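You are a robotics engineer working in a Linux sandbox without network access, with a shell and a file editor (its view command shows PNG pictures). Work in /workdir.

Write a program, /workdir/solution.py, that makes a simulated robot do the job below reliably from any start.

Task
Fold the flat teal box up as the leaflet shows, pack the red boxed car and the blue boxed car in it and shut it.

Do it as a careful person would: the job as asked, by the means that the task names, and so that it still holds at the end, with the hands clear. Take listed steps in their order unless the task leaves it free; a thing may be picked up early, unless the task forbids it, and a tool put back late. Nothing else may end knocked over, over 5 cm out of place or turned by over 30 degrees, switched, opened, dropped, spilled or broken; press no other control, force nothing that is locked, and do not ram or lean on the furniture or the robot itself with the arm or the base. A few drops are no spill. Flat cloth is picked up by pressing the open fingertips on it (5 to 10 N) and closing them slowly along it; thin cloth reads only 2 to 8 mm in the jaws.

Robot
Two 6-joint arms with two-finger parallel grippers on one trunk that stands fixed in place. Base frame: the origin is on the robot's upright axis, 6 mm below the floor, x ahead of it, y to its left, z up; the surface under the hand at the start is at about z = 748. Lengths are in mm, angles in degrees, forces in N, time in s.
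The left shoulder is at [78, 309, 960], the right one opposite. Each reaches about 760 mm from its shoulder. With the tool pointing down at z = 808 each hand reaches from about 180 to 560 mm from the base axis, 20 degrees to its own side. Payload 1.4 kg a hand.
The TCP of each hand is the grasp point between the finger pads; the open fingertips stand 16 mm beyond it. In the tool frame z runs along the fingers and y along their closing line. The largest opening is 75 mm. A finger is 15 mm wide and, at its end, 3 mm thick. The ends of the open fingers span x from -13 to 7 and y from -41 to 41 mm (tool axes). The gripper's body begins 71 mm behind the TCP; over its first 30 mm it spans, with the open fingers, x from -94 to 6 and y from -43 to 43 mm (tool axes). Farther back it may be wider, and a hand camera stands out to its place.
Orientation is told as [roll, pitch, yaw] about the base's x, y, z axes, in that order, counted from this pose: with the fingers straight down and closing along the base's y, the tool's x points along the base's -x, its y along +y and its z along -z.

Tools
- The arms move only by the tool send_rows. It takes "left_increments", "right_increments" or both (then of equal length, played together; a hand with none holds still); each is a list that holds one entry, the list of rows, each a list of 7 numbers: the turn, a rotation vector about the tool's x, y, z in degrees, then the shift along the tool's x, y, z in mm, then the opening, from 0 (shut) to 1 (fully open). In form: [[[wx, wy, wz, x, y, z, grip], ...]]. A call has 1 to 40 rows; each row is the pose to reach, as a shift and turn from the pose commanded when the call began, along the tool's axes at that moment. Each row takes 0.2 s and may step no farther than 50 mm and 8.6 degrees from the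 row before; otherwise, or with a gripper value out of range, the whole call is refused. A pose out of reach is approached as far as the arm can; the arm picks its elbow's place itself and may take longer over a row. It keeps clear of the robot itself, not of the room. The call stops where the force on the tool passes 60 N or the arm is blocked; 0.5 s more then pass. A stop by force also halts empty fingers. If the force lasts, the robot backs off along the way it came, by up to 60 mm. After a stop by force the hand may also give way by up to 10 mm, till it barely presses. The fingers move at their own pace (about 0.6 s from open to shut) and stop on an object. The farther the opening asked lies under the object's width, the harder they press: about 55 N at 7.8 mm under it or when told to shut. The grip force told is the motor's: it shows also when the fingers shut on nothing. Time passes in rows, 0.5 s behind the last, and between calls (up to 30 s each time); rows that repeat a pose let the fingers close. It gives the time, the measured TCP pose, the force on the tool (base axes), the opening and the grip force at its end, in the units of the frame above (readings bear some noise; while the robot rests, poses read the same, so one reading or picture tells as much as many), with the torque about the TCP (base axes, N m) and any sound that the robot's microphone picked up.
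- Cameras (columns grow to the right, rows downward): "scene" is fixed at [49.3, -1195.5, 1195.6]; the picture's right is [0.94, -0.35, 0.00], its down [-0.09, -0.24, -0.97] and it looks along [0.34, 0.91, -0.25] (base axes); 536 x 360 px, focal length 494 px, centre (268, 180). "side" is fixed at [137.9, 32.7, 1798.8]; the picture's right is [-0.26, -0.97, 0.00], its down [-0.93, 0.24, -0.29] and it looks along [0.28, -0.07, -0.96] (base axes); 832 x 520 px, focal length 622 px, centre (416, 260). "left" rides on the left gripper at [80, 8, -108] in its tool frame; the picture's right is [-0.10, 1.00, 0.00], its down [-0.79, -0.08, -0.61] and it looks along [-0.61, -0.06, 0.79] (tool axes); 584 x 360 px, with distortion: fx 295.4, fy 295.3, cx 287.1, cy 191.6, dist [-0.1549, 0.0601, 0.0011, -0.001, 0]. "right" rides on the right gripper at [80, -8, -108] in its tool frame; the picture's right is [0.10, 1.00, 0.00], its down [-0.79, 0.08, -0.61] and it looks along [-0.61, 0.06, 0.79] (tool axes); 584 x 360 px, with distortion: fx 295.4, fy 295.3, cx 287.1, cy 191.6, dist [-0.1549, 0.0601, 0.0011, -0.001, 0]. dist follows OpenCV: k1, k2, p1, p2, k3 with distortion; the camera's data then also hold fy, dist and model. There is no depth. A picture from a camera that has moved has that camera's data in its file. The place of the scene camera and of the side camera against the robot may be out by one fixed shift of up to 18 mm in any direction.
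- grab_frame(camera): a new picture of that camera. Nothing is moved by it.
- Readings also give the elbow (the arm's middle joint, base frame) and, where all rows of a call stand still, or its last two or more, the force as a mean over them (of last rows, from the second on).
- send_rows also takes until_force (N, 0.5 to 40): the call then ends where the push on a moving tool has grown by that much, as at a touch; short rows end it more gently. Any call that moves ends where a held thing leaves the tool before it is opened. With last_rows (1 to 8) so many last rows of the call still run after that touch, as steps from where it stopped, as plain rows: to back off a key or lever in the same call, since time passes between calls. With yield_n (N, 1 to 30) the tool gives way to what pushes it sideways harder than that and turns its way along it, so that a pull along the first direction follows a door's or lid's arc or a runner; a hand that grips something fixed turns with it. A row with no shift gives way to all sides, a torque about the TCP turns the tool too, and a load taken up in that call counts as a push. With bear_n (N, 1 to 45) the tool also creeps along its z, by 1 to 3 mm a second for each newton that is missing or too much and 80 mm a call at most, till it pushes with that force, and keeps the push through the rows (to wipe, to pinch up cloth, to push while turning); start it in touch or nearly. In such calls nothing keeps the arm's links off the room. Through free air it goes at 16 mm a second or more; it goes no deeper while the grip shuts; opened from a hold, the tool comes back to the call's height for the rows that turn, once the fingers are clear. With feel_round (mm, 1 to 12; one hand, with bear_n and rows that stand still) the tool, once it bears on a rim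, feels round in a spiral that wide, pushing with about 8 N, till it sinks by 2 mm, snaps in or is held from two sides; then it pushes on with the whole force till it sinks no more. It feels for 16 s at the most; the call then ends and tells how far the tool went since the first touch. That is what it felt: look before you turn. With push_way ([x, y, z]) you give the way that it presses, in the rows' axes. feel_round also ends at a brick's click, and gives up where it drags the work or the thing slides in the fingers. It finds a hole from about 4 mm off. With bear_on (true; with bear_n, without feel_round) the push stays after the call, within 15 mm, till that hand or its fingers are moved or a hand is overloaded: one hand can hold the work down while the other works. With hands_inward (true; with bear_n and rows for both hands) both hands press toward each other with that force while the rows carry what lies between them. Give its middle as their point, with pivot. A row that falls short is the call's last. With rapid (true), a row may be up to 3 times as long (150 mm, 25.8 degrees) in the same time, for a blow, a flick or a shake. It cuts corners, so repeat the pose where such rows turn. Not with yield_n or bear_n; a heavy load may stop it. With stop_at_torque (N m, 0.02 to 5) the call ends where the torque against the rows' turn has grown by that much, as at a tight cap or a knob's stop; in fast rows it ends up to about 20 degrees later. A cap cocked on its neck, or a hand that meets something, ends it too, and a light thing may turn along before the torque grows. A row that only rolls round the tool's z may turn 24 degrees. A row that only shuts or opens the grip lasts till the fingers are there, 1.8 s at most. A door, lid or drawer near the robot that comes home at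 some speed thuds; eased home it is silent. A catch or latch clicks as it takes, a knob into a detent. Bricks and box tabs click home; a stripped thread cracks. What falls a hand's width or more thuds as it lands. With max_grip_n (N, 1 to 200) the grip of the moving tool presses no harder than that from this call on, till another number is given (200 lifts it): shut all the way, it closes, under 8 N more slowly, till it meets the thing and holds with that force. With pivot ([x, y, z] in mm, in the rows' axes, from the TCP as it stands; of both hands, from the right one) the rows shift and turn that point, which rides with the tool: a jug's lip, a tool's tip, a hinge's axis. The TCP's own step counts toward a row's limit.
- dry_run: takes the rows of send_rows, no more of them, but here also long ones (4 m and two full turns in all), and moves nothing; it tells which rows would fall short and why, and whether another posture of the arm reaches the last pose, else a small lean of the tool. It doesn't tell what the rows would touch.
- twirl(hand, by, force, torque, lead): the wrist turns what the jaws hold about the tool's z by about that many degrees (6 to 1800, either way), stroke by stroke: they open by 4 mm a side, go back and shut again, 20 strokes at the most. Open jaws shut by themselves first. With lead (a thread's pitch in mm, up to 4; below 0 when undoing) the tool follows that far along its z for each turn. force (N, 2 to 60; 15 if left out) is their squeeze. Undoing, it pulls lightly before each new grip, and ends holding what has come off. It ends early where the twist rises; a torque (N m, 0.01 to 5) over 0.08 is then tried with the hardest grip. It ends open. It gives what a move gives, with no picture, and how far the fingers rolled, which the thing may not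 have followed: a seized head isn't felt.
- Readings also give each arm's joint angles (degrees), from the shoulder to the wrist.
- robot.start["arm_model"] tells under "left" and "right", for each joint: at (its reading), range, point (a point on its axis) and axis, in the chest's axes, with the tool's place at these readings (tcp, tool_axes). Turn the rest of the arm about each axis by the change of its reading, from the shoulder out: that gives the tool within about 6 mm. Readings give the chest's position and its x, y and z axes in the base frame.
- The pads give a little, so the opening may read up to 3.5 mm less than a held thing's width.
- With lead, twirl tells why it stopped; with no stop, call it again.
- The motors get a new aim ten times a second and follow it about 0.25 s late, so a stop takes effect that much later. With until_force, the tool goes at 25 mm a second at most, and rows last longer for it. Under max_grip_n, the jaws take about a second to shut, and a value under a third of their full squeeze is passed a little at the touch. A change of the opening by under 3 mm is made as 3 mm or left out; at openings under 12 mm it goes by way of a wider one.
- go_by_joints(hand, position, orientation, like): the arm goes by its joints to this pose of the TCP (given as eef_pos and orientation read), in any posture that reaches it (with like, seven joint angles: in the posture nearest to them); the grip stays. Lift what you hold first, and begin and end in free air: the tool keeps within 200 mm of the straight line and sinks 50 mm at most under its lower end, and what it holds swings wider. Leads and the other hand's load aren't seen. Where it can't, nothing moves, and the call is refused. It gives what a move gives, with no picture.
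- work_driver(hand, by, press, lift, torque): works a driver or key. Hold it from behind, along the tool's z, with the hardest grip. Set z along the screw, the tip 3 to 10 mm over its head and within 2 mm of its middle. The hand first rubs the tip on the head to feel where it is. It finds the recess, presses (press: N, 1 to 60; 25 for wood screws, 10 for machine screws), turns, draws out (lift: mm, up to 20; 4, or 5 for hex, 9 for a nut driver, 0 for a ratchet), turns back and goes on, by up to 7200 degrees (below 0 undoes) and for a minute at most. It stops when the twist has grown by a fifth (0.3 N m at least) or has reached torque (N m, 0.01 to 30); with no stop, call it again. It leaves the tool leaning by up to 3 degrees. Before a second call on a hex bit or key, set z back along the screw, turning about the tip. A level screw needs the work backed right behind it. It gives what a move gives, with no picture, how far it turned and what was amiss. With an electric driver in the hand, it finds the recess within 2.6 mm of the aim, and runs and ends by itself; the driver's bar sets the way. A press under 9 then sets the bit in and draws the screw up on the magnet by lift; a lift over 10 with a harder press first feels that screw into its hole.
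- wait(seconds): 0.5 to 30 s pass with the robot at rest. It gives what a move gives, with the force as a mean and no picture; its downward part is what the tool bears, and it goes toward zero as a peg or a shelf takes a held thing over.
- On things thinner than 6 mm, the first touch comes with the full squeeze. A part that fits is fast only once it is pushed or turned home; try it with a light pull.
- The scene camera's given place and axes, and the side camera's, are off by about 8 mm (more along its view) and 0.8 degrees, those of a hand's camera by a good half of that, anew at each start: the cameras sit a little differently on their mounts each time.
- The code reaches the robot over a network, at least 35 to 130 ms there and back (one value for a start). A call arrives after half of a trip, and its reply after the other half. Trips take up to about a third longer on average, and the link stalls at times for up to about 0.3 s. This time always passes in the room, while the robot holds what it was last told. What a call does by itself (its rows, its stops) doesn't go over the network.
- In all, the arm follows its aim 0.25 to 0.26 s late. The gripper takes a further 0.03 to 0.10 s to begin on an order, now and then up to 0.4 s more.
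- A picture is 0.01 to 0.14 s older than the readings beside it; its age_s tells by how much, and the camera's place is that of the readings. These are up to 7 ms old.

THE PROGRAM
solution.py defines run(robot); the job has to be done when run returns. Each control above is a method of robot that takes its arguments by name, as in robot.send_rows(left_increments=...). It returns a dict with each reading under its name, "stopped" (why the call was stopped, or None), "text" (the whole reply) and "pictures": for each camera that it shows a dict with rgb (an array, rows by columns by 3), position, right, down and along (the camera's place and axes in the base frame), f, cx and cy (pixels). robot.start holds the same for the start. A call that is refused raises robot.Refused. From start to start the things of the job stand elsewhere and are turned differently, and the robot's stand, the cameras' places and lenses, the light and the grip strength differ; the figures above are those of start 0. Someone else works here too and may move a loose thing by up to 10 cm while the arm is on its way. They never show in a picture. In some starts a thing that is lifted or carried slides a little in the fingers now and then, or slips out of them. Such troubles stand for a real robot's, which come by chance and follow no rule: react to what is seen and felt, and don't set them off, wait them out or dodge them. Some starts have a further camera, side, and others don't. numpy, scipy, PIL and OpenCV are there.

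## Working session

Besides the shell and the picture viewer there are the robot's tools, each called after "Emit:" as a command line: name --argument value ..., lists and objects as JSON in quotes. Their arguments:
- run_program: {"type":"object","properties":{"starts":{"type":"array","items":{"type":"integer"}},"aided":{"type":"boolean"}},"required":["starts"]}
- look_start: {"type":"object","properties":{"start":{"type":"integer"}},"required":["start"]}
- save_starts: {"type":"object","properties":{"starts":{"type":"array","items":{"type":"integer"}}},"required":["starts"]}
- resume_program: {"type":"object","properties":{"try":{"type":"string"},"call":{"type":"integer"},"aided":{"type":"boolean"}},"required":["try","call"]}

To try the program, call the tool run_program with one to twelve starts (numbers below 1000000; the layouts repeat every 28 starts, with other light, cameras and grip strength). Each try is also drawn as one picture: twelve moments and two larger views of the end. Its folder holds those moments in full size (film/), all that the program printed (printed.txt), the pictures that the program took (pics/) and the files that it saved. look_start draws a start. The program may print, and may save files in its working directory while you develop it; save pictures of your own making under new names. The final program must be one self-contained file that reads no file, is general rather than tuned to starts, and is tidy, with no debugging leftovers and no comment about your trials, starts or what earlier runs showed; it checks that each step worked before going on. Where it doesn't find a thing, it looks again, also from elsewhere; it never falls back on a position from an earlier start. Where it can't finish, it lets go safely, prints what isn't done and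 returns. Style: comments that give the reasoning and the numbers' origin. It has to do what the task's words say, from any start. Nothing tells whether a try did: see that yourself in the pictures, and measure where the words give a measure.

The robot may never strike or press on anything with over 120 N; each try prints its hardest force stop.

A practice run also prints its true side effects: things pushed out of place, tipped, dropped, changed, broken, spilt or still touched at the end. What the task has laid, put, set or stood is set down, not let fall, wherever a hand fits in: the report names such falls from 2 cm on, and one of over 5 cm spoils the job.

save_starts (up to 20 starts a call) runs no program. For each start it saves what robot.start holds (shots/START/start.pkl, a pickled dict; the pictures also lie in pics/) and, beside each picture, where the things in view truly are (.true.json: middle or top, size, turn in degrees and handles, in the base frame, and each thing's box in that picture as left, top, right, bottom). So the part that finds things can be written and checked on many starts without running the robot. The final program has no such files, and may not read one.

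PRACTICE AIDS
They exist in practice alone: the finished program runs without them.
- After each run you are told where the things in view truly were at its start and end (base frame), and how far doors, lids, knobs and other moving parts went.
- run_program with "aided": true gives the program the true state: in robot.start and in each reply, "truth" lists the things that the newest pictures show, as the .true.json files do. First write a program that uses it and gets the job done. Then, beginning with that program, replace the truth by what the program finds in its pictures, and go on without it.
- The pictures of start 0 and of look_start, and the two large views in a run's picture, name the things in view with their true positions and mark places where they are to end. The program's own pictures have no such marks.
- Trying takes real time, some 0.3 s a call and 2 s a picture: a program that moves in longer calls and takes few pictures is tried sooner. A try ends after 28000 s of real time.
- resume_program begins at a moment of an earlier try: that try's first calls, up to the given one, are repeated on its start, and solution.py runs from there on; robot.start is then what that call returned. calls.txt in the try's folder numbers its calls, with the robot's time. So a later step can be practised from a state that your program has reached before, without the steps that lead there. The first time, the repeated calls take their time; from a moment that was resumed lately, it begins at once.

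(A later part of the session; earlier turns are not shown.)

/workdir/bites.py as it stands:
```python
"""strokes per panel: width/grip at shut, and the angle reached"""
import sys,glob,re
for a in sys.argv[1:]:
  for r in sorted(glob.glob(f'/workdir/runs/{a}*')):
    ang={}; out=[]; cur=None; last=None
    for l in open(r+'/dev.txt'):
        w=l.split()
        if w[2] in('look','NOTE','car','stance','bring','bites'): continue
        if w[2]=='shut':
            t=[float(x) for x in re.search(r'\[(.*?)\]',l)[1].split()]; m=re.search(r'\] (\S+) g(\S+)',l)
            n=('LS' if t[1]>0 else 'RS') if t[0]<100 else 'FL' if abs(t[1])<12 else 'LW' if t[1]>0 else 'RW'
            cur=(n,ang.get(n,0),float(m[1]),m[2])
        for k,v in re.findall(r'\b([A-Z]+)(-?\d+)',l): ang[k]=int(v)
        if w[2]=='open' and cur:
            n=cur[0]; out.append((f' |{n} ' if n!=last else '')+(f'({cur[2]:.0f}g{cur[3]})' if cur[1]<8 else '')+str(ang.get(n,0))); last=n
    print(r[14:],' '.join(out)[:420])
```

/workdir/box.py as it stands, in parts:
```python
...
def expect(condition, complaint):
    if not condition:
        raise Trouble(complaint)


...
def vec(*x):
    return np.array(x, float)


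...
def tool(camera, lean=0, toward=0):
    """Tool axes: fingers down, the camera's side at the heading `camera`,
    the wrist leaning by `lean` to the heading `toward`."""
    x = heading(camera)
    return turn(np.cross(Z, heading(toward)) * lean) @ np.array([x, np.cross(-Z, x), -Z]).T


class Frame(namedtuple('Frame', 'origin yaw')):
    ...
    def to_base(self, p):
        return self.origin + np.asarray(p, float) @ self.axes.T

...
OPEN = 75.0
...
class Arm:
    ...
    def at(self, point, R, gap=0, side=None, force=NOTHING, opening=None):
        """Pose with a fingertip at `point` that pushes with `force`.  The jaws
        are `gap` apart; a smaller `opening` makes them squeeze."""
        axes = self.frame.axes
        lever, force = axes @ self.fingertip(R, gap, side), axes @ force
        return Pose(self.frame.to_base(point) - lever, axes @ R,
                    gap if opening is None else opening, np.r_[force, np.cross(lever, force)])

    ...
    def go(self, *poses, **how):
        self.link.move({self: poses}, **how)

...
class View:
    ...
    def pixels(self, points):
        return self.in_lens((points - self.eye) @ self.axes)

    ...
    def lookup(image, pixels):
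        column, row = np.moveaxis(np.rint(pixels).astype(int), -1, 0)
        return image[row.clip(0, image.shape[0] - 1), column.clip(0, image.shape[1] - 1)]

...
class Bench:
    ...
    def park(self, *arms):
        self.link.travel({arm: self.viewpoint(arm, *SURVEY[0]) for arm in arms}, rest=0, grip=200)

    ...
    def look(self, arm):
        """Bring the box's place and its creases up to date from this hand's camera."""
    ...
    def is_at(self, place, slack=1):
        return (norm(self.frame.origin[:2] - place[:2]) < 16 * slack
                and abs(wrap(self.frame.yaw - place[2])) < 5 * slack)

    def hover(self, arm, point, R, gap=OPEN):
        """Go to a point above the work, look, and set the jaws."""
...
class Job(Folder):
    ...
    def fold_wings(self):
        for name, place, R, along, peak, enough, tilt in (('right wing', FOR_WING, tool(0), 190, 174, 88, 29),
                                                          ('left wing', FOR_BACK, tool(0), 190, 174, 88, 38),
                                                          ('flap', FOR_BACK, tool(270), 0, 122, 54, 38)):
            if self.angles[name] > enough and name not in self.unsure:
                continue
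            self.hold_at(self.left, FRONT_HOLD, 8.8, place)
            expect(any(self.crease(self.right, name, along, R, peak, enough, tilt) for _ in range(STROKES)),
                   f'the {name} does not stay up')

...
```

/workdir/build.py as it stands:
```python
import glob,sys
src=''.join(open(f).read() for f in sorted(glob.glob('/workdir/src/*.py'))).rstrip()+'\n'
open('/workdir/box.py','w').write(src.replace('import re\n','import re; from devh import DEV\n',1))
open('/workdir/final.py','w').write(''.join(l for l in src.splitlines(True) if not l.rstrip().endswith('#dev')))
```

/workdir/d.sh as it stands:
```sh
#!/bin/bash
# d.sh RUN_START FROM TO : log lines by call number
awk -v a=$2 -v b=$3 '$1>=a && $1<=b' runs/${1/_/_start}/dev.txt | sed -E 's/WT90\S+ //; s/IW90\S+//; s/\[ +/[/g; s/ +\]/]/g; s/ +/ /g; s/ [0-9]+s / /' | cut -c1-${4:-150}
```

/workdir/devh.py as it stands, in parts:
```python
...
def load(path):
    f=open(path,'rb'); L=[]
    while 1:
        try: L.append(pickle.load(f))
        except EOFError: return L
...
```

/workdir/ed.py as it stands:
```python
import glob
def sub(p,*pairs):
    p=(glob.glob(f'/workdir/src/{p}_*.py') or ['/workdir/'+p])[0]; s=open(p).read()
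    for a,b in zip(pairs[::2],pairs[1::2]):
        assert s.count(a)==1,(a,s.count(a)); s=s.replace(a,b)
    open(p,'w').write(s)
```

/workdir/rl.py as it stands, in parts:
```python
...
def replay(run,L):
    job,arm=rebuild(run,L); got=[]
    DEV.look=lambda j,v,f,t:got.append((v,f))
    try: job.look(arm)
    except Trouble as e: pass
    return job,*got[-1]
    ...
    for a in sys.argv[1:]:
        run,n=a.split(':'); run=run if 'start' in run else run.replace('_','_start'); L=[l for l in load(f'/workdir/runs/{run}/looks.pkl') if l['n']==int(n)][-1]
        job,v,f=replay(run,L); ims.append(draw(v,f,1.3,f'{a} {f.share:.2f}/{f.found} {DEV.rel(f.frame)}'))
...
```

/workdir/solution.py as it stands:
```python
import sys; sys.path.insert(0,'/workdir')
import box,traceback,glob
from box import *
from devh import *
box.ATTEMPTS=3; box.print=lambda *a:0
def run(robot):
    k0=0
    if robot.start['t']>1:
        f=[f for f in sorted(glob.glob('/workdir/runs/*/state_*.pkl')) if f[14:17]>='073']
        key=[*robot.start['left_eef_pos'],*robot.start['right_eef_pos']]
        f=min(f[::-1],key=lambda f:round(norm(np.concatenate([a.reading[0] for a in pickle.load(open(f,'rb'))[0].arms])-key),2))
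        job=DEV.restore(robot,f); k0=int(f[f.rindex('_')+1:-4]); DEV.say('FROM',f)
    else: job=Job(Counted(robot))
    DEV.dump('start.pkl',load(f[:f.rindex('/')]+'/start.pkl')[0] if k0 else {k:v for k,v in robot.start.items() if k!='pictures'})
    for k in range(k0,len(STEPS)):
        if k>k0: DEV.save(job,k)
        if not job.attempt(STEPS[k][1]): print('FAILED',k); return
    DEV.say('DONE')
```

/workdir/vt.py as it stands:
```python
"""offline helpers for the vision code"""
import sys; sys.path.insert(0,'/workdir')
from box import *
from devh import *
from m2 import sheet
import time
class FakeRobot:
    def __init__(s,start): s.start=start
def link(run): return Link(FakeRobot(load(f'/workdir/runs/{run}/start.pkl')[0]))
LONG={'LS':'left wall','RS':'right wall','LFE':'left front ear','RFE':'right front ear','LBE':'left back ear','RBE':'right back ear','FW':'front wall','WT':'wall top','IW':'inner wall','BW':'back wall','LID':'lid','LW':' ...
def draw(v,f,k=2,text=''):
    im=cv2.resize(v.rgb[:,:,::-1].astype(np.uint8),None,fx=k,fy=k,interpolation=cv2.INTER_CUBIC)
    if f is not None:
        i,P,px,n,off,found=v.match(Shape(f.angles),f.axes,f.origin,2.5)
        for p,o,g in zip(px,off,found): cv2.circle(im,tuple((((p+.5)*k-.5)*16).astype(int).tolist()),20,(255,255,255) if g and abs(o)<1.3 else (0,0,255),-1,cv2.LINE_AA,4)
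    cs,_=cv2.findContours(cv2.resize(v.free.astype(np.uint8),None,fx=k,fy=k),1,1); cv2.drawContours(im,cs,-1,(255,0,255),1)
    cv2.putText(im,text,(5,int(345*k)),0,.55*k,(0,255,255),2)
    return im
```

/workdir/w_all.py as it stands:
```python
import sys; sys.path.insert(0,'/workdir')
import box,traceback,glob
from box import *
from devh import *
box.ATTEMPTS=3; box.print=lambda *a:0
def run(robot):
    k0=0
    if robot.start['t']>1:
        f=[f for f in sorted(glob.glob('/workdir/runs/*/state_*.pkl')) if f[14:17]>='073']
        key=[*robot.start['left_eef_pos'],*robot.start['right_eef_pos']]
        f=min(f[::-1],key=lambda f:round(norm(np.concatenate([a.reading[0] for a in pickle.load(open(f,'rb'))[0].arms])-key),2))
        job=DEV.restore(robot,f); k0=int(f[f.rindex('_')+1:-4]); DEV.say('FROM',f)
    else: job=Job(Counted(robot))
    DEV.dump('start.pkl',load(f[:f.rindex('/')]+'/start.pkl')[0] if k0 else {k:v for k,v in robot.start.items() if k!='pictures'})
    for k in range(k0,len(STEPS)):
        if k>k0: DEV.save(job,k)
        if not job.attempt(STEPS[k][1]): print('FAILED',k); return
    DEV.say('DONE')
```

```bash
cd /workdir && cp w_all.py solution.py; ./d.sh 079_3 316 900 150
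```

```text
317 FROM /workdir/runs/073_start3/state_10.pkl
319 look l 0.95/178 [-1.5 -2.8 0. 0.] BW?37/37~1.8
322 look r 0.97/378 [-0.2 -2.9 -0.5 0.4] 
326 up [53.5 -1.4 144.7] 71.8 g0 <332 58 741 -66 0> BW91 FL67 FW89 IW95 LBE90 LFE90 LID8 LS89 LW93 RBE90 RFE90 RS89 RW91 WT84
327 slid 49 [59.6 -1.9 92.] 71.8 g0 
329 shove 2.2 lag -0.2 [24.8 0. 66.4] [27.2 -0.3 65.2] 71.8 g1 <332 59 741 -66 0> LID59
330 backed [0. -0. 0.] [28.9 -1.8 62.6] 54.6 g0 <331 58 741 -67 0> LID61
332 pressed [18.4 -1.4 46.9] 70.2 g1 <329 65 741 -66 0> FL51 LID83
338 cars [np.float64(0.77), np.float64(0.79)]
339 TROUBLE the lid has sprung open shut:1705 check_shut:1714 <320 80 741 -66 0> FL53 LID43
349 let go 
351 look l 0.98/252 [-0.3 0.5 0.4 -0.2] BW?50/51~1.5 LID?45/43~1.6 FL?52/53~0.7 LBE?90/90~1.2 LW?92/93~1.9 RBE?89/90~1.5 RW?91/91~1.4
354 look l 0.95/184 [-1.5 -4.1 0.2 -0.3] 
357 look r 0.93/239 [-2.2 -3.2 -0.3 0.1] 
361 up [50.7 -1.5 149.6] 71.8 g0 BW62 LID49
362 slid 49 [58.2 -4.7 91.] 71.8 g0 BW64 LID59
364 shove 2.2 lag -1.0 [25.3 0. 66.2] [24.4 -3.2 65.5] 71.8 g0 <320 81 741 -66 0> BW84 LID72
365 backed [0.1 -0. 0.2] [27.2 -3. 60.9] 53.8 g0 <321 79 741 -66 0> BW87
368 68 52 4.0 rear [74.3 -3.5 31.] [-67.3 -0.6 86.7] 0.0 g42 
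369 68 67 4.0 rear [71.6 -3.6 32.] [-59. 1.5 82.] 0.0 g42 <319 81 741 -66 0> FL72
370 68 108 4.0 rear [72.8 -3.8 31.7] [-51.6 1.4 74.7] 0.0 g42 <319 80 741 -66 0> BW85 FL102 LID76
371 68 108 3.6 rear [72.9 -3.9 31.7] [-51.7 1.4 74.6] 0.0 g43 
372 73 106 3.2 rear [72.7 -3.8 31.5] [-54.2 0.9 63.5] 0.0 g43 LID81
373 79 103 2.7 rear [72.4 -3.4 30.2] [-57.6 0.8 48.6] 0.0 g42 BW86 FL96 LID87
374 eased <318 80 741 -66 0> FL89 LID89
381 cars [0, 0]
384 look r 0.91/169 [0.9 0.6 1.1 -0.5] LID?86/88~1.1
386 TROUBLE the lid is not all the way down shut:1696 tuck:10 check_shut:1721 <318 81 741 -66 0> 
396 let go 
398 look l 0.99/124 [0.2 0.6 0.1 -0.1] BW?86/87~1.5 LID?89/88~1.5 FL?66/90~1.6 LBE?73/89~1.8 LW?57/92~0.9 RBE?73/89~1.9 RW?92/90~3.0
401 look r 0.80/138 [-0.5 -0.2 0.2 -0.2] FL66/90~3.0 LBE72/89~1.8 LW57/92~3.0 RBE71/89~1.8 RW?92/90~3.0
404 pressed [25.4 -5.1 40.4] 70.2 g0 BW89 FL86 LID94 RBE92
410 cars [0, 0]
413 look r 0.93/203 [-0.6 1.3 1.3 -0.6] LID?94/94~1.1 LBE72/89~2.2 LW57/92~3.0 RBE71/89~1.4
```

```bash
cd /workdir && python - <<'E'
from ed import sub
sub('j','''        self.loose.update({'back wall': (0, 92), 'lid': (0, 96)})
        self.unsure = {'lid': (60, 96)}
''','''        self.loose, self.unsure = {'back wall': (0, 92), 'lid': (0, 96)}, {'lid': (60, 96)}
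''')
E
python build.py; cp w_all.py solution.py
```

```text
(no output)
```

Emit:
resume_program --try "073_start5" --call 228 --aided true

```text
start 5: the program ran to its end; ended at 1030 s after 282 calls; force stops 0; side effects: none; picture: runs/080_start5/film.png
truly, at the start (base frame, mm): flat teal box middle [419.0, -65.0, 744.0], turned -105.0 degrees; boxed car middle [456.0, 181.0, 756.0], turned -36.0 degrees; flat teal box inside top [420.0, -66.0, 746.0], turned -105.0 degrees; boxed car middle [394.0, -236.0, 756.0], turned -73.0 degrees; block battery middle [300.0, 436.0, 753.0], turned -88.0 degrees; knurled top nut middle [288.0, 511.0, 754.0], turned -178.0 degrees; battery cover middle [303.0, 356.0, 756.0], turned -88.0 degrees; square mast middle [442.0, 400.0, 828.0], turned -88.0 degrees; white lamp pod middle [282.0, 600.0, 755.0], turned -88.0 degrees; start tree base middle [431.0, 570.0, 763.0], turned -88.0 degrees; flat teal box right front ear middle [304.0, -137.0, 744.0], turned to -0.0 degrees (shut 90.0, open 0.0); flat teal box right side middle [394.0, -160.0, 744.0], turned to 0.0 degrees (shut 90.0, open 0.0); flat teal box front wall middle [331.0, -42.0, 744.0], turned to -0.0 degrees (shut 90.0, open 0.0); flat teal box wall top middle [307.0, -36.0, 744.0], turned to -0.0 degrees (shut 90.0, open 0.0); flat teal box inner wall middle [283.0, -30.0, 744.0], turned to 0.0 degrees (shut 90.0, open 0.0); flat teal box right back ear middle [481.0, -183.0, 744.0], turned to 0.0 degrees (shut 90.0, open 0.0)
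truly, at the end (base frame, mm): flat teal box middle [331.0, 35.0, 744.0], turned -155.0 degrees; boxed car middle [362.0, 41.0, 759.0], turned -64.0 degrees; flat teal box inside top [331.0, 33.0, 746.0], turned -155.0 degrees; boxed car middle [305.0, 20.0, 759.0], turned 115.0 degrees; battery cover middle [303.0, 356.0, 756.0], turned -88.0 degrees; square mast middle [442.0, 400.0, 828.0], turned -88.0 degrees; flat teal box wall top middle [302.0, 94.0, 788.0], turned to 79.9 degrees (shut 90.0, open 0.0); flat teal box front wall middle [301.0, 97.0, 766.0], turned to 89.4 degrees (shut 90.0, open 0.0); flat teal box inner wall middle [304.0, 91.0, 767.0], turned to 99.0 degrees (shut 90.0, open 0.0); crank pulley middle [377.0, -402.0, 751.0], turned -88.0 degrees; flat teal box lid flap middle [306.0, 87.0, 766.0], turned to 85.3 degrees (shut 90.0, open 0.0); block battery middle [300.0, 436.0, 753.0], turned -88.0 degrees; flat teal box left side middle [400.0, 67.0, 766.0], turned to 89.4 degrees (shut 90.0, open 0.0); flat teal box left lid wing middle [397.0, 60.0, 769.0], turned to 94.6 degrees (shut 90.0, open 0.0); flat teal box right back ear middle [311.0, -47.0, 766.0], turned to 90.0 degrees (shut 90.0, open 0.0); flat teal box lid middle [333.0, 28.0, 785.0], turned to 94.3 degrees (shut 90.0, open 0.0)
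truly, parts that move: flat teal box right front ear turns from 90 (shut) to 0 (open) degrees: -0 at the start, -0 to 89.7 on the way, 89.5 at the end; flat teal box right side turns from 90 (shut) to 0 (open) degrees: 0 at the start, 0 to 89.4 on the way, 89.4 at the end; flat teal box front wall turns from 90 (shut) to 0 (open) degrees: -0 at the start, -0 to 90.2 on the way, 89.4 at the end; flat teal box wall top turns from 90 (shut) to 0 (open) degrees: -0 at the start, -0 to 84.6 on the way, 79.9 at the end; flat teal box inner wall turns from 90 (shut) to 0 (open) degrees: 0 at the start, 0 to 99.1 on the way, 99 at the end; flat teal box right back ear turns from 90 (shut) to 0 (open) degrees: 0 at the start, 0 to 90.9 on the way, 90 at the end; flat teal box left back ear turns from 90 (shut) to 0 (open) degrees: 90.5 at the start, 89.1 to 90.9 on the way, 90 at the end; flat teal box left side turns from 90 (shut) to 0 (open) degrees: 88.9 at the start, 88.8 to 89.4 on the way, 89.4 at the end
```

```bash
cd /workdir; python bites.py 080; grep -E "TROUBLE|NOTE|SAVED|bites|DONE|over [67]" runs/080_start5/dev.txt | cut -c1-150 | head -40
```

```text
080_start5  |RW (62g16)22 46 84 93  |LW (65g16)0 (60g18)0 (60g14)0 (61g17)19 78 90 96  |FL 63
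280 570s bites [(0.28, 0.58), (0.02, 0.58), (0.2, 0.5), (0.07, 0.44), (0.13, 0.45)]
288 592s bites [(0.02, 0.58), (0.2, 0.5), (0.07, 0.44), (0.13, 0.45), (0.28, 0.58)]
296 612s bites [(0.2, 0.5), (0.07, 0.44), (0.13, 0.45), (0.28, 0.58), (0.02, 0.58)]
330 697s NOTE ['stopped in row 9 (right hand): the held thing left the tool; the commanded pose is now the measured one']
330 697s TROUBLE stopped in row 9 (right hand): the held thing left the tool; the commanded pose is now the measured fold_wings:1773 <genexpr>:1773 cr
374 778s SAVED 7
390 809s SAVED 8
396 822s over 71 [ -8.4 125.9  65.1] 38.3 g12  
403 834s SAVED 9
410 849s over 69 [ 126.1 -144.1   67.7] 38.3 g11  
417 863s SAVED 10
452 933s TROUBLE the lid is not all the way down shut:1705 check_shut:1720  
481 981s TROUBLE the lid is not all the way down shut:1705 check_shut:1720  LID93
510 1030s DONE
```

```bash
cd /workdir && ./d.sh 080_5 274 303 110 | grep -v bites;  ./d.sh 080_5 326 374 120; ./d.sh 080_5 440 510 130
```

```text
274 shut [187.4 32.6 -12.] 65.3 g16 BW-3 LID2
275 broken [186.8 29.2 -9.6] 52.8 g0 
276 top 79 55 [186.7 31.7 -6.] 44.2 g0 
277 open [190.1 36.9 53.6] 63.4 g0 
279 look r 0.90/160 [-0.7 -0.1 -0.5 -0.4] LW?6/0~2.7
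282 shut [186.1 36.2 -11.7] 60.4 g18 <333 58 745 -65 1> 
283 broken [187.5 35.6 -4.8] 51.8 g0 
284 top 79 55 [187. 36.1 -5.2] 42.9 g0 
285 open [190.4 37.4 52.8] 61.1 g0 
287 look r 0.91/174 [-0. -0.5 -0.6 -0.4] LW?6/0~2.6
290 shut [186.5 39.2 -11.7] 60.1 g14 
291 broken [185.9 35.5 -9.5] 52.1 g0 
292 top 79 55 [186. 37.4 -5.6] 43.6 g0 
293 open [189.8 37.7 53.9] 62.4 g0 
295 look r 0.92/163 [-0.4 0.6 -0.5 -0.4] LW?6/1~2.7
298 shut [185.8 35.4 -11.8] 61.4 g17 
299 broken [186.6 36.4 -5.8] 55.1 g2 LW41
300 top 79 55 [186.6 39.5 -5.1] 44.6 g0 LW19
301 open [189.5 36.6 53.5] 63.7 g0 
303 look r 0.89/156 [-0.8 0.1 -0.6 -0.4] LW?13/19~2.5
328 shut [209. -5.4 -9.4] 62.7 g19 
329 broken [209.3 -4.3 -7.6] 55.1 g7 FL40
330 NOTE ['stopped in row 9 (right hand): the held thing left the tool; the commanded pose is now the measured one']
330 TROUBLE stopped in row 9 (right hand): the held thing left the tool; the commanded pose is now the measured fold_win
340 let go <332 58 745 -65 0> BW-1 LW86 WT82
342 look l 0.83/251 [-1.1 0.2 -0.5 -0.5] FL?50/35~2.9 LBE?91/90~1.2 LW?84/86~1.4 RBE?89/91~1.6 RW?93/93~1.1
345 look l 0.99/144 [-3. -1.5 -1.7 -0.6] FL?36/35~3.0
348 pinched [-65. 26. 21.3] 8.9 g44 <333 58 745 -65 0> IW99
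351 look r 0.97/178 [-1.8 -1. -0.9 0.2] FL?32/35~2.4
354 shut [187.5 28.7 -3.4] 40.6 g6 LID1
355 broken [189.1 23.3 -6.3] 36.0 g0 LW116
356 top 102 48 [189.1 21.5 -8.3] 35.6 g0 
357 over 11 [188. 24.1 -8.8] 6.6 g3 LW172
358 open [188.7 29.8 53.3] 58.1 g0 LW96
360 look r 0.93/215 [-0.6 0. -1. -0.] LW?95/96~0.6
364 look r 0.89/191 [-0.2 -0.7 -1.4 0.1] 
367 shut [204.3 -1.7 -2.] 60.1 g6 FL44
368 broken [201.8 -1.4 -1.6] 35.6 g0 FL104
369 top 108 44 [201.2 -1.3 -2.] 32.0 g0 FL118
370 over 36 [200.9 -1.2 -2.] 31.7 g0 
371 open [198.4 -1. 47.9] 58.7 g0 FL63
373 look r 0.95/225 [-0.7 -1.5 -1.1 0.2] FL?63/63~1.1
374 SAVED 7
441 pressed [21. 0.9 45.6] 70.3 g1 FL88 LID92 LW95
447 cars [0, 0]
450 look r 0.70/189 [-0.2 2.2 0.6 -0.5] LID?71/92~1.4
452 TROUBLE the lid is not all the way down shut:1705 check_shut:1720 
462 let go 
464 look l 0.98/128 [0.3 0.8 0.1 -0.2] BW?87/87~1.1 LID?91/92~1.5
467 look r 1.00/157 [-1.4 0.5 0.3 -0.1] 
470 pressed [23.9 0. 43.5] 70.3 g1 BW88 RBE91
476 cars [0, 0]
479 look r 0.70/181 [-0.4 2.1 0.5 -0.4] LID?66/93~2.1
481 TROUBLE the lid is not all the way down shut:1705 check_shut:1720 LID93
491 let go 
493 look l 0.99/120 [0.3 -2.4 0.4 0.1] BW?88/88~1.1 LID?89/93~1.8
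496 look r 1.00/146 [-1. -0.8 0.2 -0.1] 
499 pressed [24.2 -2.6 43.4] 70.0 g1 FL86
505 cars [0, 0]
508 look r 0.69/182 [0.1 2.3 0.6 -0.6] LID?66/94~2.7
510 DONE
```

```bash
cd /workdir && python rl.py 080_5:450
```

```text
(no output)
```

View /workdir/v/rl.png

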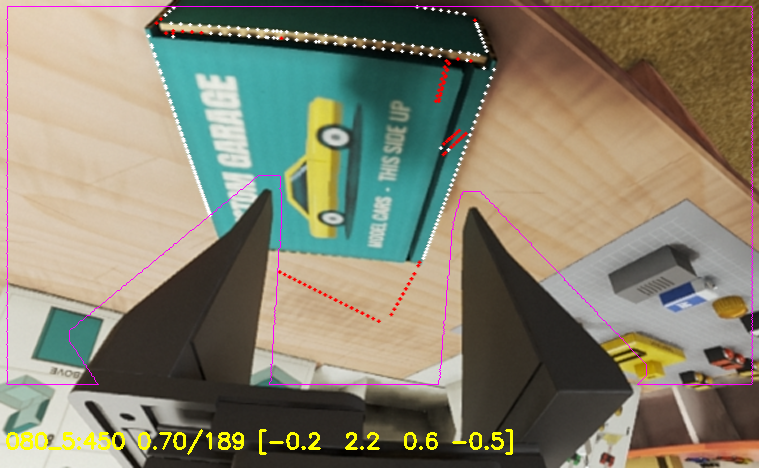

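```bash
cd /workdir && python - <<'E'
from ed import sub
sub('j','''        self.loose, self.unsure = {'back wall': (0, 92), 'lid': (0, 96)}, {'lid': (60, 96)}
        self.hover(self.right, vec(-25, -35, 105), tool(270, 18, 270))
        self.park(self.right)
        expect(self.angles['back wall'] + self.angles['lid'] > 176, 'the lid is not all the way down')
''','''        self.loose, self.unsure = {}, {}
        view = self.hover(self.right, vec(-25, -35, 105), tool(270, 18, 270))
        self.park(self.right)
        # Seen from the side, a lid that stands proud shows above the far wall.
        above = self.right.frame.to_base(np.linspace((-55, 72, 54), (-30, 72, 54), 12))
        DEV.say('proud', view.lookup(view.teal, view.pixels(above)).mean())  #dev
        expect(view.lookup(view.teal, view.pixels(above)).mean() < 0, 'the lid is not all the way down')
''')
sub('g','''        self.look(arm)
        expect(not self.place or self.is_at(self.place, 2.5), 'the box has left its place')
        arm.go(arm.at(point, R, OPEN), arm.at(point, R, gap))
''','''        view = self.look(arm)
        expect(not self.place or self.is_at(self.place, 2.5), 'the box has left its place')
        arm.go(arm.at(point, R, OPEN), arm.at(point, R, gap))
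        return view
''')
E
python build.py; cat > t25.py <<'E'
from rl import *
for a in '079_3:384 079_3:413 080_5:450 080_5:508'.split():
    run,n=a.split(':'); run=run.replace('_','_start'); L=[l for l in load(f'/workdir/runs/{run}/looks.pkl') if l['n']==int(n)][-1]
    L['unsure']={}; L['angles'].update({'left wing':92,'left back ear':90,'right back ear':90})
    job,v,f=replay(run,L)
    print(a,L['ang']['BW'],L['ang']['LID'],round(f.share,2),[round(float(v.lookup(v.teal,v.pixels(job.right.frame.to_base(np.linspace((-55,72,z),(-30,72,z),12)))).mean()),1) for z in range(44,60,2)])
E
python t25.py
```

```text
079_3:384 86.6 87.9 0.92 [0.4, 0.8, 1.0, 1.0, 1.0, 1.0, 1.0, 0.2]
079_3:413 87.1 93.8 0.91 [1.0, 1.0, -1.0, -1.0, -1.0, -1.0, -1.0, -1.0]
080_5:450 87.0 91.7 0.93 [1.0, 1.0, 1.0, -0.6, -1.0, -1.0, -1.0, -1.0]
080_5:508 87.5 94.3 0.84 [1.0, 1.0, -1.0, -1.0, -1.0, -1.0, -1.0, -1.0]
```

```bash
cd /workdir && sed -i 's/(-55, 72, 54), (-30, 72, 54)/(-55, 72, 52.5), (-30, 72, 52.5)/' src/j_lid.py && sed -i 's/box.ATTEMPTS=3/box.ATTEMPTS=4/' w_all.py && python build.py && cp w_all.py solution.py && cat > ov.sh <<'E'
#!/bin/bash
for r in $(ls -d runs/$1_start* | sort -t t -k3 -n); do echo "== ${r#runs/} $(tail -1 $r/dev.txt | cut -c1-40) $(tail -2 $r/printed.txt | tr '\n' ' ' | cut -c1-150) misses $(grep -c ' bites ' $r/dev.txt)"; grep -E "TROUBLE|NOTE" $r/dev.txt | grep -v "heard: click, click'\]\|NOTE.*held thing" | sed -E 's/ [0-9]+s TROUBLE//; s/; the commanded pose is now the measured//' | cut -c1-${2:-150} | head -${3:-6}; done
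E
chmod +x ov.sh
```

```text
(no output)
```

Emit:
run_program --starts '[2,4,7,8,10,11,12,13,16,17,18,19]' --aided true

```text
start 2: the program ran to its end; ended at 1625 s after 712 calls; force stops 0; side effects: none; picture: runs/081_start2/film.png
truly, at the start (base frame, mm): flat teal box middle [280.0, 84.0, 733.0], turned -74.0 degrees; boxed car middle [374.0, 375.0, 747.0], turned -167.0 degrees; flat teal box inside top [282.0, 84.0, 735.0], turned -74.0 degrees; boxed car middle [282.0, -123.0, 747.0], turned -169.0 degrees; flat teal box right side middle [307.0, -11.0, 733.0], turned to 0.0 degrees (shut 90.0, open 0.0); flat teal box right front ear middle [218.0, -36.0, 733.0], turned to -0.0 degrees (shut 90.0, open 0.0); flat teal box front wall middle [193.0, 59.0, 733.0], turned to -0.0 degrees (shut 90.0, open 0.0); flat teal box wall top middle [169.0, 52.0, 733.0], turned to -0.0 degrees (shut 90.0, open 0.0); flat teal box right back ear middle [394.0, 14.0, 733.0], turned to 0.0 degrees (shut 90.0, open 0.0); flat teal box inner wall middle [145.0, 45.0, 733.0], turned to 0.0 degrees (shut 90.0, open 0.0); flat teal box back wall middle [368.0, 109.0, 733.0], turned to -0.0 degrees (shut 90.0, open 0.0); flat teal box left side middle [253.0, 178.0, 733.0], turned to 0.0 degrees (shut 90.0, open 0.0); flat teal box left front ear middle [164.0, 153.0, 733.0], turned to -0.0 degrees (shut 90.0, open 0.0); flat teal box left back ear middle [340.0, 203.0, 733.0], turned to 0.0 degrees (shut 90.0, open 0.0); flat teal box right lid wing middle [476.0, 48.0, 733.0], turned to 0.0 degrees (shut 90.0, open 0.0); flat teal box lid middle [450.0, 132.0, 733.0], turned to -0.0 degrees (shut 90.0, open 0.0)
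truly, at the end (base frame, mm): flat teal box middle [338.0, 36.0, 733.0], turned -155.0 degrees; boxed car middle [313.0, 19.0, 750.0], turned -66.0 degrees; intake manifold middle [395.0, -277.0, 744.0], turned -86.0 degrees; carburetor middle [287.0, -365.0, 744.0], turned -86.0 degrees; finned valve cover middle [396.0, -357.0, 741.0], turned -86.0 degrees; flat teal box wall top middle [311.0, 96.0, 777.0], turned to 82.4 degrees (shut 90.0, open 0.0); flat teal box left front ear middle [356.0, 117.0, 755.0], turned to 89.5 degrees (shut 90.0, open 0.0); flat teal box front wall middle [309.0, 99.0, 755.0], turned to 89.4 degrees (shut 90.0, open 0.0); flat teal box lid flap middle [314.0, 88.0, 761.0], turned to 87.2 degrees (shut 90.0, open 0.0); flat teal box inner wall middle [312.0, 93.0, 756.0], turned to 96.5 degrees (shut 90.0, open 0.0); flat teal box right front ear middle [265.0, 75.0, 755.0], turned to 89.5 degrees (shut 90.0, open 0.0); square mast middle [313.0, 519.0, 813.0], turned -86.0 degrees; flat teal box left lid wing middle [405.0, 62.0, 761.0], turned to 90.2 degrees (shut 90.0, open 0.0); flat teal box left side middle [408.0, 68.0, 755.0], turned to 89.0 degrees (shut 90.0, open 0.0); flat teal box right back ear middle [318.0, -46.0, 755.0], turned to 89.6 degrees (shut 90.0, open 0.0); flat teal box lid middle [341.0, 29.0, 777.0], turned to 92.2 degrees (shut 90.0, open 0.0)
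truly, parts that move: flat teal box right side turns from 90 (shut) to 0 (open) degrees: 0 at the start, 0 to 131.6 on the way, 89 at the end; flat teal box right front ear turns from 90 (shut) to 0 (open) degrees: -0 at the start, -0 to 147.5 on the way, 89.5 at the end; flat teal box front wall turns from 90 (shut) to 0 (open) degrees: -0 at the start, -0.1 to 90.7 on the way, 89.4 at the end; flat teal box wall top turns from 90 (shut) to 0 (open) degrees: -0 at the start, -0 to 85.4 on the way, 82.4 at the end; flat teal box right back ear turns from 90 (shut) to 0 (open) degrees: 0 at the start, -0.4 to 172 on the way, 89.6 at the end; flat teal box inner wall turns from 90 (shut) to 0 (open) degrees: 0 at the start, 0 to 121.6 on the way, 96.5 at the end; flat teal box back wall turns from 90 (shut) to 0 (open) degrees: -0 at the start, -0.8 to 90.6 on the way, 87.1 at the end; flat teal box left side turns from 90 (shut) to 0 (open) degrees: 0 at the start, 0 to 150.5 on the way, 89 at the end

start 4: the program ran to its end; ended at 827 s after 422 calls; force stops 0; side effects: none; picture: runs/081_start4/film.png
truly, at the start (base frame, mm): flat teal box middle [339.0, 36.0, 736.0], turned -61.0 degrees; boxed car middle [287.0, 291.0, 749.0], turned -170.0 degrees; flat teal box inside top [340.0, 36.0, 738.0], turned -61.0 degrees; boxed car middle [424.0, -173.0, 749.0], turned -78.0 degrees; finned valve cover middle [395.0, -417.0, 744.0], turned -89.0 degrees; flat teal box left back ear middle [371.0, 165.0, 736.0], turned to 0.0 degrees (shut 90.0, open 0.0); carburetor middle [285.0, -419.0, 748.0], turned -89.0 degrees; flat teal box left side middle [292.0, 122.0, 736.0], turned to 0.0 degrees (shut 90.0, open 0.0); flat teal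 box left lid wing middle [454.0, 199.0, 736.0], turned to 0.0 degrees (shut 90.0, open 0.0); flat teal box back wall middle [419.0, 79.0, 736.0], turned to -0.0 degrees (shut 90.0, open 0.0); intake manifold middle [398.0, -337.0, 746.0], turned -89.0 degrees; model engine leaflet middle [576.0, -544.0, 868.0], turned -89.0 degrees; crank pulley middle [288.0, -339.0, 743.0], turned -89.0 degrees; flat teal box lid middle [494.0, 120.0, 736.0], turned to -0.0 degrees (shut 90.0, open 0.0); flat teal box left front ear middle [210.0, 77.0, 736.0], turned to -0.0 degrees (shut 90.0, open 0.0); square mast middle [364.0, 463.0, 820.0], turned -89.0 degrees
truly, at the end (base frame, mm): flat teal box middle [293.0, 132.0, 736.0], turned -177.0 degrees; boxed car middle [327.0, 141.0, 752.0], turned 93.0 degrees; flat teal box inside top [293.0, 131.0, 738.0], turned -177.0 degrees; boxed car middle [280.0, 137.0, 752.0], turned -95.0 degrees; flat teal box wall top middle [289.0, 198.0, 780.0], turned to 80.9 degrees (shut 90.0, open 0.0); flat teal box left front ear middle [339.0, 201.0, 758.0], turned to 89.5 degrees (shut 90.0, open 0.0); flat teal box front wall middle [289.0, 201.0, 758.0], turned to 89.4 degrees (shut 90.0, open 0.0); flat teal box inner wall middle [290.0, 194.0, 759.0], turned to 98.0 degrees (shut 90.0, open 0.0); flat teal box right front ear middle [240.0, 195.0, 759.0], turned to 89.6 degrees (shut 90.0, open 0.0); intake manifold middle [398.0, -337.0, 746.0], turned -89.0 degrees; flat teal box left side middle [370.0, 136.0, 758.0], turned to 88.7 degrees (shut 90.0, open 0.0); square mast middle [364.0, 463.0, 820.0], turned -89.0 degrees; flat teal box lid flap middle [301.0, -12.0, 884.0], turned to 69.8 degrees (shut 90.0, open 0.0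); carburetor middle [285.0, -419.0, 748.0], turned -89.0 degrees; flat teal box right side middle [216.0, 128.0, 758.0], turned to 88.5 degrees (shut 90.0, open 0.0); finned valve cover middle [395.0, -417.0, 744.0], turned -89.0 degrees
truly, parts that move: flat teal box left back ear turns from 90 (shut) to 0 (open) degrees: 0 at the start, -46.1 to 172 on the way, 91.5 at the end; flat teal box left side turns from 90 (shut) to 0 (open) degrees: 0 at the start, 0 to 151.9 on the way, 88.7 at the end; flat teal box left lid wing turns from 90 (shut) to 0 (open) degrees: 0 at the start, 0 to 172 on the way, 83.2 at the end; flat teal box back wall turns from 90 (shut) to 0 (open) degrees: -0 at the start, -1.6 to 90.7 on the way, 24.9 at the end; flat teal box lid turns from 90 (shut) to 0 (open) degrees: -0 at the start, -0.5 to 79.2 on the way, 42.6 at the end; flat teal box left front ear turns from 90 (shut) to 0 (open) degrees: -0 at the start, -46.1 to 147.8 on the way, 89.5 at the end; flat teal box right front ear turns from 90 (shut) to 0 (open) degrees: -0 at the start, -0 to 145.5 on the way, 89.6 at the end; flat teal box front wall turns from 90 (shut) to 0 (open) degrees: -0 at the start, -0 to 90.7 on the way, 89.4 at the end
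FAILED 10

start 7: the program ran to its end; ended at 535 s after 268 calls; force stops 0; side effects: none; picture: runs/081_start7/film.png
truly, at the start (base frame, mm): flat teal box middle [393.0, -36.0, 733.0], turned -126.0 degrees; boxed car middle [394.0, 193.0, 745.0], turned 61.0 degrees; flat teal box inside top [395.0, -37.0, 734.0], turned -126.0 degrees; boxed car middle [303.0, -206.0, 745.0], turned 164.0 degrees; flat teal box wall top middle [300.0, 32.0, 733.0], turned to -0.0 degrees (shut 90.0, open 0.0); flat teal box inner wall middle [280.0, 46.0, 733.0], turned to 0.0 degrees (shut 90.0, open 0.0); flat teal box right back ear middle [408.0, -168.0, 733.0], turned to 0.0 degrees (shut 90.0, open 0.0); flat teal box front wall middle [320.0, 17.0, 733.0], turned to -0.0 degrees (shut 90.0, open 0.0); flat teal box right side middle [335.0, -116.0, 733.0], turned to 0.0 degrees (shut 90.0, open 0.0); flat teal box left front ear middle [376.0, 98.0, 733.0], turned to -0.0 degrees (shut 90.0, open 0.0); flat teal box left side middle [451.0, 43.0, 733.0], turned to 0.0 degrees (shut 90.0, open 0.0); flat teal box back wall middle [467.0, -90.0, 733.0], turned to -0.0 degrees (shut 90.0, open 0.0); flat teal box right lid wing middle [486.0, -213.0, 733.0], turned to 0.0 degrees (shut 90.0, open 0.0); flat teal box right front ear middle [261.0, -61.0, 733.0], turned to -0.0 degrees (shut 90.0, open 0.0); flat teal box lid middle [536.0, -140.0, 733.0], turned to -0.0 degrees (shut 90.0, open 0.0); flat teal box left back ear middle [524.0, -10.0, 733.0], turned to 0.0 degrees (shut 90.0, open 0.0)
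truly, at the end (base frame, mm): flat teal box middle [423.0, 13.0, 733.0], turned -144.0 degrees; boxed car middle [485.0, 215.0, 745.0], turned 1.0 degrees; flat teal box inside top [424.0, 12.0, 734.0], turned -144.0 degrees; boxed car middle [247.0, -252.0, 745.0], turned -90.0 degrees; battery cover middle [341.0, 369.0, 745.0], turned -96.0 degrees; flat teal box inner wall middle [358.0, 102.0, 791.0], turned to 1.3 degrees (shut 90.0, open 0.0); crank pulley middle [317.0, -392.0, 740.0], turned -96.0 degrees; flat teal box wall top middle [365.0, 92.0, 769.0], turned to 7.5 degrees (shut 90.0, open 0.0); square mast middle [484.0, 395.0, 824.0], turned -96.0 degrees; flat teal box right back ear middle [409.0, -109.0, 753.0], turned to -0.8 degrees (shut 90.0, open 0.0); intake manifold middle [426.0, -403.0, 743.0], turned -96.0 degrees; flat teal box right lid wing middle [459.0, -183.0, 733.0], turned to 1.4 degrees (shut 90.0, open 0.0); flat teal box left front ear middle [425.0, 102.0, 758.0], turned to 79.6 degrees (shut 90.0, open 0.0); flat teal box front wall middle [374.0, 80.0, 750.0], turned to 51.6 degrees (shut 90.0, open 0.0); block battery middle [349.0, 448.0, 741.0], turned -96.0 degrees; carburetor middle [304.0, -472.0, 744.0], turned -96.0 degrees
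truly, parts that move: flat teal box wall top turns from 90 (shut) to 0 (open) degrees: -0 at the start, -0 to 21.7 on the way, 7.5 at the end; flat teal box inner wall turns from 90 (shut) to 0 (open) degrees: 0 at the start, 0 to 10 on the way, 1.3 at the end; flat teal box right back ear turns from 90 (shut) to 0 (open) degrees: 0 at the start, -1.5 to 0.2 on the way, -0.8 at the end; flat teal box front wall turns from 90 (shut) to 0 (open) degrees: -0 at the start, -0 to 90.8 on the way, 51.6 at the end; flat teal box right side turns from 90 (shut) to 0 (open) degrees: 0 at the start, 0 to 134.8 on the way, 69.7 at the end; flat teal box left front ear turns from 90 (shut) to 0 (open) degrees: -0 at the start, -74.9 to 147.5 on the way, 79.6 at the end; flat teal box left side turns from 90 (shut) to 0 (open) degrees: 0 at the start, 0 to 159.8 on the way, 80.2 at the end; flat teal box back wall turns from 90 (shut) to 0 (open) degrees: -0 at the start, -0.5 to 3.8 on the way, -0 at the end
FAILED 4

start 8: the program ran to its end; ended at 582 s after 327 calls; force stops 1, the hardest at 60 N; side effects: none; picture: runs/081_start8/film.png
truly, at the start (base frame, mm): flat teal box middle [438.0, 54.0, 739.0], turned -74.0 degrees; boxed car middle [377.0, 239.0, 753.0], turned 134.0 degrees; flat teal box inside top [440.0, 55.0, 741.0], turned -74.0 degrees; boxed car middle [518.0, -223.0, 753.0], turned -34.0 degrees; carburetor middle [352.0, -401.0, 750.0], turned -95.0 degrees; crank pulley middle [364.0, -321.0, 747.0], turned -95.0 degrees; flat teal box left front ear middle [322.0, 123.0, 739.0], turned to -0.0 degrees (shut 90.0, open 0.0); finned valve cover middle [462.0, -410.0, 747.0], turned -95.0 degrees; flat teal box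 left side middle [411.0, 148.0, 739.0], turned to 0.0 degrees (shut 90.0, open 0.0); flat teal box wall top middle [327.0, 22.0, 739.0], turned to -0.0 degrees (shut 90.0, open 0.0); flat teal box inner wall middle [304.0, 15.0, 739.0], turned to 0.0 degrees (shut 90.0, open 0.0); flat teal box front wall middle [351.0, 29.0, 739.0], turned to -0.0 degrees (shut 90.0, open 0.0); intake manifold middle [473.0, -330.0, 750.0], turned -95.0 degrees; flat teal box left back ear middle [498.0, 173.0, 739.0], turned to 0.0 degrees (shut 90.0, open 0.0); flat teal box right front ear middle [376.0, -66.0, 739.0], turned to -0.0 degrees (shut 90.0, open 0.0); flat teal box back wall middle [526.0, 79.0, 739.0], turned to -0.0 degrees (shut 90.0, open 0.0)
truly, at the end (base frame, mm): flat teal box middle [404.0, 23.0, 739.0], turned -143.0 degrees; boxed car middle [490.0, 205.0, 753.0], turned 179.0 degrees; flat teal box inside top [405.0, 22.0, 741.0], turned -143.0 degrees; boxed car middle [237.0, -255.0, 754.0], turned 87.0 degrees; crank pulley middle [364.0, -321.0, 747.0], turned -95.0 degrees; flat teal box wall top middle [345.0, 100.0, 776.0], turned to 23.1 degrees (shut 90.0, open 0.0); flat teal box inner wall middle [356.0, 87.0, 791.0], turned to 71.1 degrees (shut 90.0, open 0.0); carburetor middle [352.0, -401.0, 750.0], turned -95.0 degrees; flat teal box left front ear middle [404.0, 112.0, 765.0], turned to 79.1 degrees (shut 90.0, open 0.0); flat teal box front wall middle [354.0, 89.0, 756.0], turned to 51.1 degrees (shut 90.0, open 0.0); flat teal box right back ear middle [392.0, -100.0, 759.0], turned to -1.2 degrees (shut 90.0, open 0.0); battery cover middle [375.0, 440.0, 750.0], turned -95.0 degrees; flat teal box right lid wing middle [443.0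, -173.0, 740.0], turned to 1.4 degrees (shut 90.0, open 0.0); intake manifold middle [473.0, -330.0, 750.0], turned -95.0 degrees; flat teal box right front ear middle [315.0, 44.0, 769.0], turned to 79.3 degrees (shut 90.0, open 0.0); finned valve cover middle [462.0, -410.0, 747.0], turned -95.0 degrees
truly, parts that move: flat teal box left front ear turns from 90 (shut) to 0 (open) degrees: -0 at the start, -58 to 142.5 on the way, 79.1 at the end; flat teal box left side turns from 90 (shut) to 0 (open) degrees: 0 at the start, 0 to 155.4 on the way, 79.8 at the end; flat teal box wall top turns from 90 (shut) to 0 (open) degrees: -0 at the start, -0 to 79.6 on the way, 23.1 at the end; flat teal box inner wall turns from 90 (shut) to 0 (open) degrees: 0 at the start, 0 to 121.3 on the way, 71.1 at the end; flat teal box front wall turns from 90 (shut) to 0 (open) degrees: -0 at the start, -0 to 90.7 on the way, 51.1 at the end; flat teal box left back ear turns from 90 (shut) to 0 (open) degrees: 0 at the start, -58 to 0.4 on the way, -32.3 at the end; flat teal box right front ear turns from 90 (shut) to 0 (open) degrees: -0 at the start, -3.3 to 152.1 on the way, 79.3 at the end; flat teal box back wall turns from 90 (shut) to 0 (open) degrees: -0 at the start, -0 to 3.6 on the way, -0 at the end
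FAILED 4

start 10: the program ran to its end; ended at 927 s after 484 calls; force stops 0; side effects: none; picture: runs/081_start10/film.png
truly, at the start (base frame, mm): flat teal box middle [437.0, 51.0, 733.0], turned -69.0 degrees; boxed car middle [372.0, 260.0, 747.0], turned 45.0 degrees; flat teal box inside top [438.0, 51.0, 735.0], turned -69.0 degrees; boxed car middle [398.0, -154.0, 747.0], turned -94.0 degrees; flat teal box left side middle [402.0, 142.0, 733.0], turned to 0.0 degrees (shut 90.0, open 0.0); flat teal box left front ear middle [315.0, 110.0, 733.0], turned to -0.0 degrees (shut 90.0, open 0.0); carburetor middle [353.0, -407.0, 745.0], turned -91.0 degrees; flat teal box left back ear middle [486.0, 174.0, 733.0], turned to 0.0 degrees (shut 90.0, open 0.0); flat teal box front wall middle [352.0, 19.0, 733.0], turned to -0.0 degrees (shut 90.0, open 0.0); crank pulley middle [360.0, -327.0, 741.0], turned -91.0 degrees; flat teal box wall top middle [328.0, 10.0, 733.0], turned to -0.0 degrees (shut 90.0, open 0.0); flat teal box inner wall middle [306.0, 1.0, 733.0], turned to 0.0 degrees (shut 90.0, open 0.0); flat teal box back wall middle [522.0, 83.0, 733.0], turned to -0.0 degrees (shut 90.0, open 0.0); finned valve cover middle [463.0, -409.0, 741.0], turned -91.0 degrees; battery cover middle [325.0, 434.0, 744.0], turned -91.0 degrees; flat teal box left lid wing middle [573.0, 196.0, 733.0], turned to 0.0 degrees (shut 90.0, open 0.0)
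truly, at the end (base frame, mm): flat teal box middle [339.0, 37.0, 733.0], turned -155.0 degrees; boxed car middle [367.0, 47.0, 750.0], turned -64.0 degrees; flat teal box inside top [340.0, 36.0, 735.0], turned -155.0 degrees; boxed car middle [315.0, 23.0, 750.0], turned -67.0 degrees; crank pulley middle [360.0, -327.0, 741.0], turned -91.0 degrees; flat teal box right lid wing middle [304.0, -59.0, 831.0], turned to 86.3 degrees (shut 90.0, open 0.0); flat teal box wall top middle [311.0, 97.0, 777.0], turned to 79.5 degrees (shut 90.0, open 0.0); flat teal box left front ear middle [356.0, 118.0, 755.0], turned to 89.5 degrees (shut 90.0, open 0.0); flat teal box lid flap middle [367.0, -21.0, 902.0], turned to 54.6 degrees (shut 90.0, open 0.0); carburetor middle [353.0, -407.0, 745.0], turned -91.0 degrees; flat teal box front wall middle [310.0, 100.0, 755.0], turned to 89.4 degrees (shut 90.0, open 0.0); flat teal box lid middle [377.0, -42.0, 831.0], turned to 45.9 degrees (shut 90.0, open 0.0); flat teal box inner wall middle [313.0, 93.0, 756.0], turned to 99.4 degrees (shut 90.0, open 0.0); battery cover middle [325.0, 434.0, 744.0], turned -91.0 degrees; intake manifold middle [470.0, -329.0, 743.0], turned -91.0 degrees; flat teal box right front ear middle [266.0, 75.0, 755.0], turned to 89.5 degrees (shut 90.0, open 0.0)
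truly, parts that move: flat teal box left side turns from 90 (shut) to 0 (open) degrees: 0 at the start, 0 to 151.7 on the way, 89.2 at the end; flat teal box left front ear turns from 90 (shut) to 0 (open) degrees: -0 at the start, -45.8 to 152.1 on the way, 89.5 at the end; flat teal box left back ear turns from 90 (shut) to 0 (open) degrees: 0 at the start, -45.7 to 172 on the way, 90.6 at the end; flat teal box front wall turns from 90 (shut) to 0 (open) degrees: -0 at the start, -0 to 90.7 on the way, 89.4 at the end; flat teal box wall top turns from 90 (shut) to 0 (open) degrees: -0 at the start, -0 to 83.1 on the way, 79.5 at the end; flat teal box inner wall turns from 90 (shut) to 0 (open) degrees: 0 at the start, 0 to 119.7 on the way, 99.4 at the end; flat teal box back wall turns from 90 (shut) to 0 (open) degrees: -0 at the start, -1 to 90.6 on the way, 55.4 at the end; flat teal box left lid wing turns from 90 (shut) to 0 (open) degrees: 0 at the start, 0 to 172 on the way, 86.5 at the end
FAILED 10

start 11: the program ran to its end; ended at 779 s after 388 calls; force stops 0; side effects: none; picture: runs/081_start11/film.png
truly, at the start (base frame, mm): flat teal box middle [431.0, 50.0, 746.0], turned -77.0 degrees; boxed car middle [522.0, 270.0, 759.0], turned 51.0 degrees; flat teal box inside top [433.0, 51.0, 748.0], turned -77.0 degrees; boxed car middle [559.0, -209.0, 760.0], turned 80.0 degrees; block battery middle [282.0, 507.0, 755.0], turned -85.0 degrees; battery cover middle [289.0, 428.0, 757.0], turned -85.0 degrees; square mast middle [425.0, 480.0, 824.0], turned -85.0 degrees; knurled top nut middle [266.0, 581.0, 756.0], turned -175.0 degrees; carburetor middle [409.0, -405.0, 758.0], turned -85.0 degrees; white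 lamp pod middle [254.0, 670.0, 757.0], turned -85.0 degrees; crank pulley middle [406.0, -325.0, 753.0], turned -85.0 degrees; start tree base middle [405.0, 649.0, 764.0], turned -85.0 degrees; finned valve cover middle [518.0, -395.0, 754.0], turned -85.0 degrees; intake manifold middle [516.0, -315.0, 757.0], turned -85.0 degrees; start tree leaflet middle [603.0, 666.0, 878.0], turned -85.0 degrees; flat teal box left front ear middle [319.0, 125.0, 746.0], turned to -0.0 degrees (shut 90.0, open 0.0)
truly, at the end (base frame, mm): flat teal box middle [332.0, 30.0, 746.0], turned -156.0 degrees; boxed car middle [363.0, 39.0, 762.0], turned -66.0 degrees; flat teal box inside top [333.0, 29.0, 748.0], turned -156.0 degrees; boxed car middle [306.0, 15.0, 762.0], turned 113.0 degrees; crank pulley middle [406.0, -325.0, 753.0], turned -85.0 degrees; flat teal box wall top middle [306.0, 91.0, 790.0], turned to 81.3 degrees (shut 90.0, open 0.0); flat teal box left front ear middle [351.0, 111.0, 768.0], turned to 89.5 degrees (shut 90.0, open 0.0); flat teal box front wall middle [304.0, 94.0, 768.0], turned to 89.4 degrees (shut 90.0, open 0.0); flat teal box lid flap middle [309.0, 83.0, 774.0], turned to 87.0 degrees (shut 90.0, open 0.0); flat teal box inner wall middle [307.0, 87.0, 769.0], turned to 97.6 degrees (shut 90.0, open 0.0); battery cover middle [289.0, 428.0, 757.0], turned -85.0 degrees; carburetor middle [409.0, -405.0, 758.0], turned -85.0 degrees; flat teal box right front ear middle [260.0, 71.0, 768.0], turned to 89.5 degrees (shut 90.0, open 0.0); square mast middle [425.0, 480.0, 824.0], turned -85.0 degrees; flat teal box right back ear middle [311.0, -51.0, 768.0], turned to 89.4 degrees (shut 90.0, open 0.0); flat teal box left lid wing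 middle [400.0, 55.0, 774.0], turned to 90.0 degrees (shut 90.0, open 0.0)
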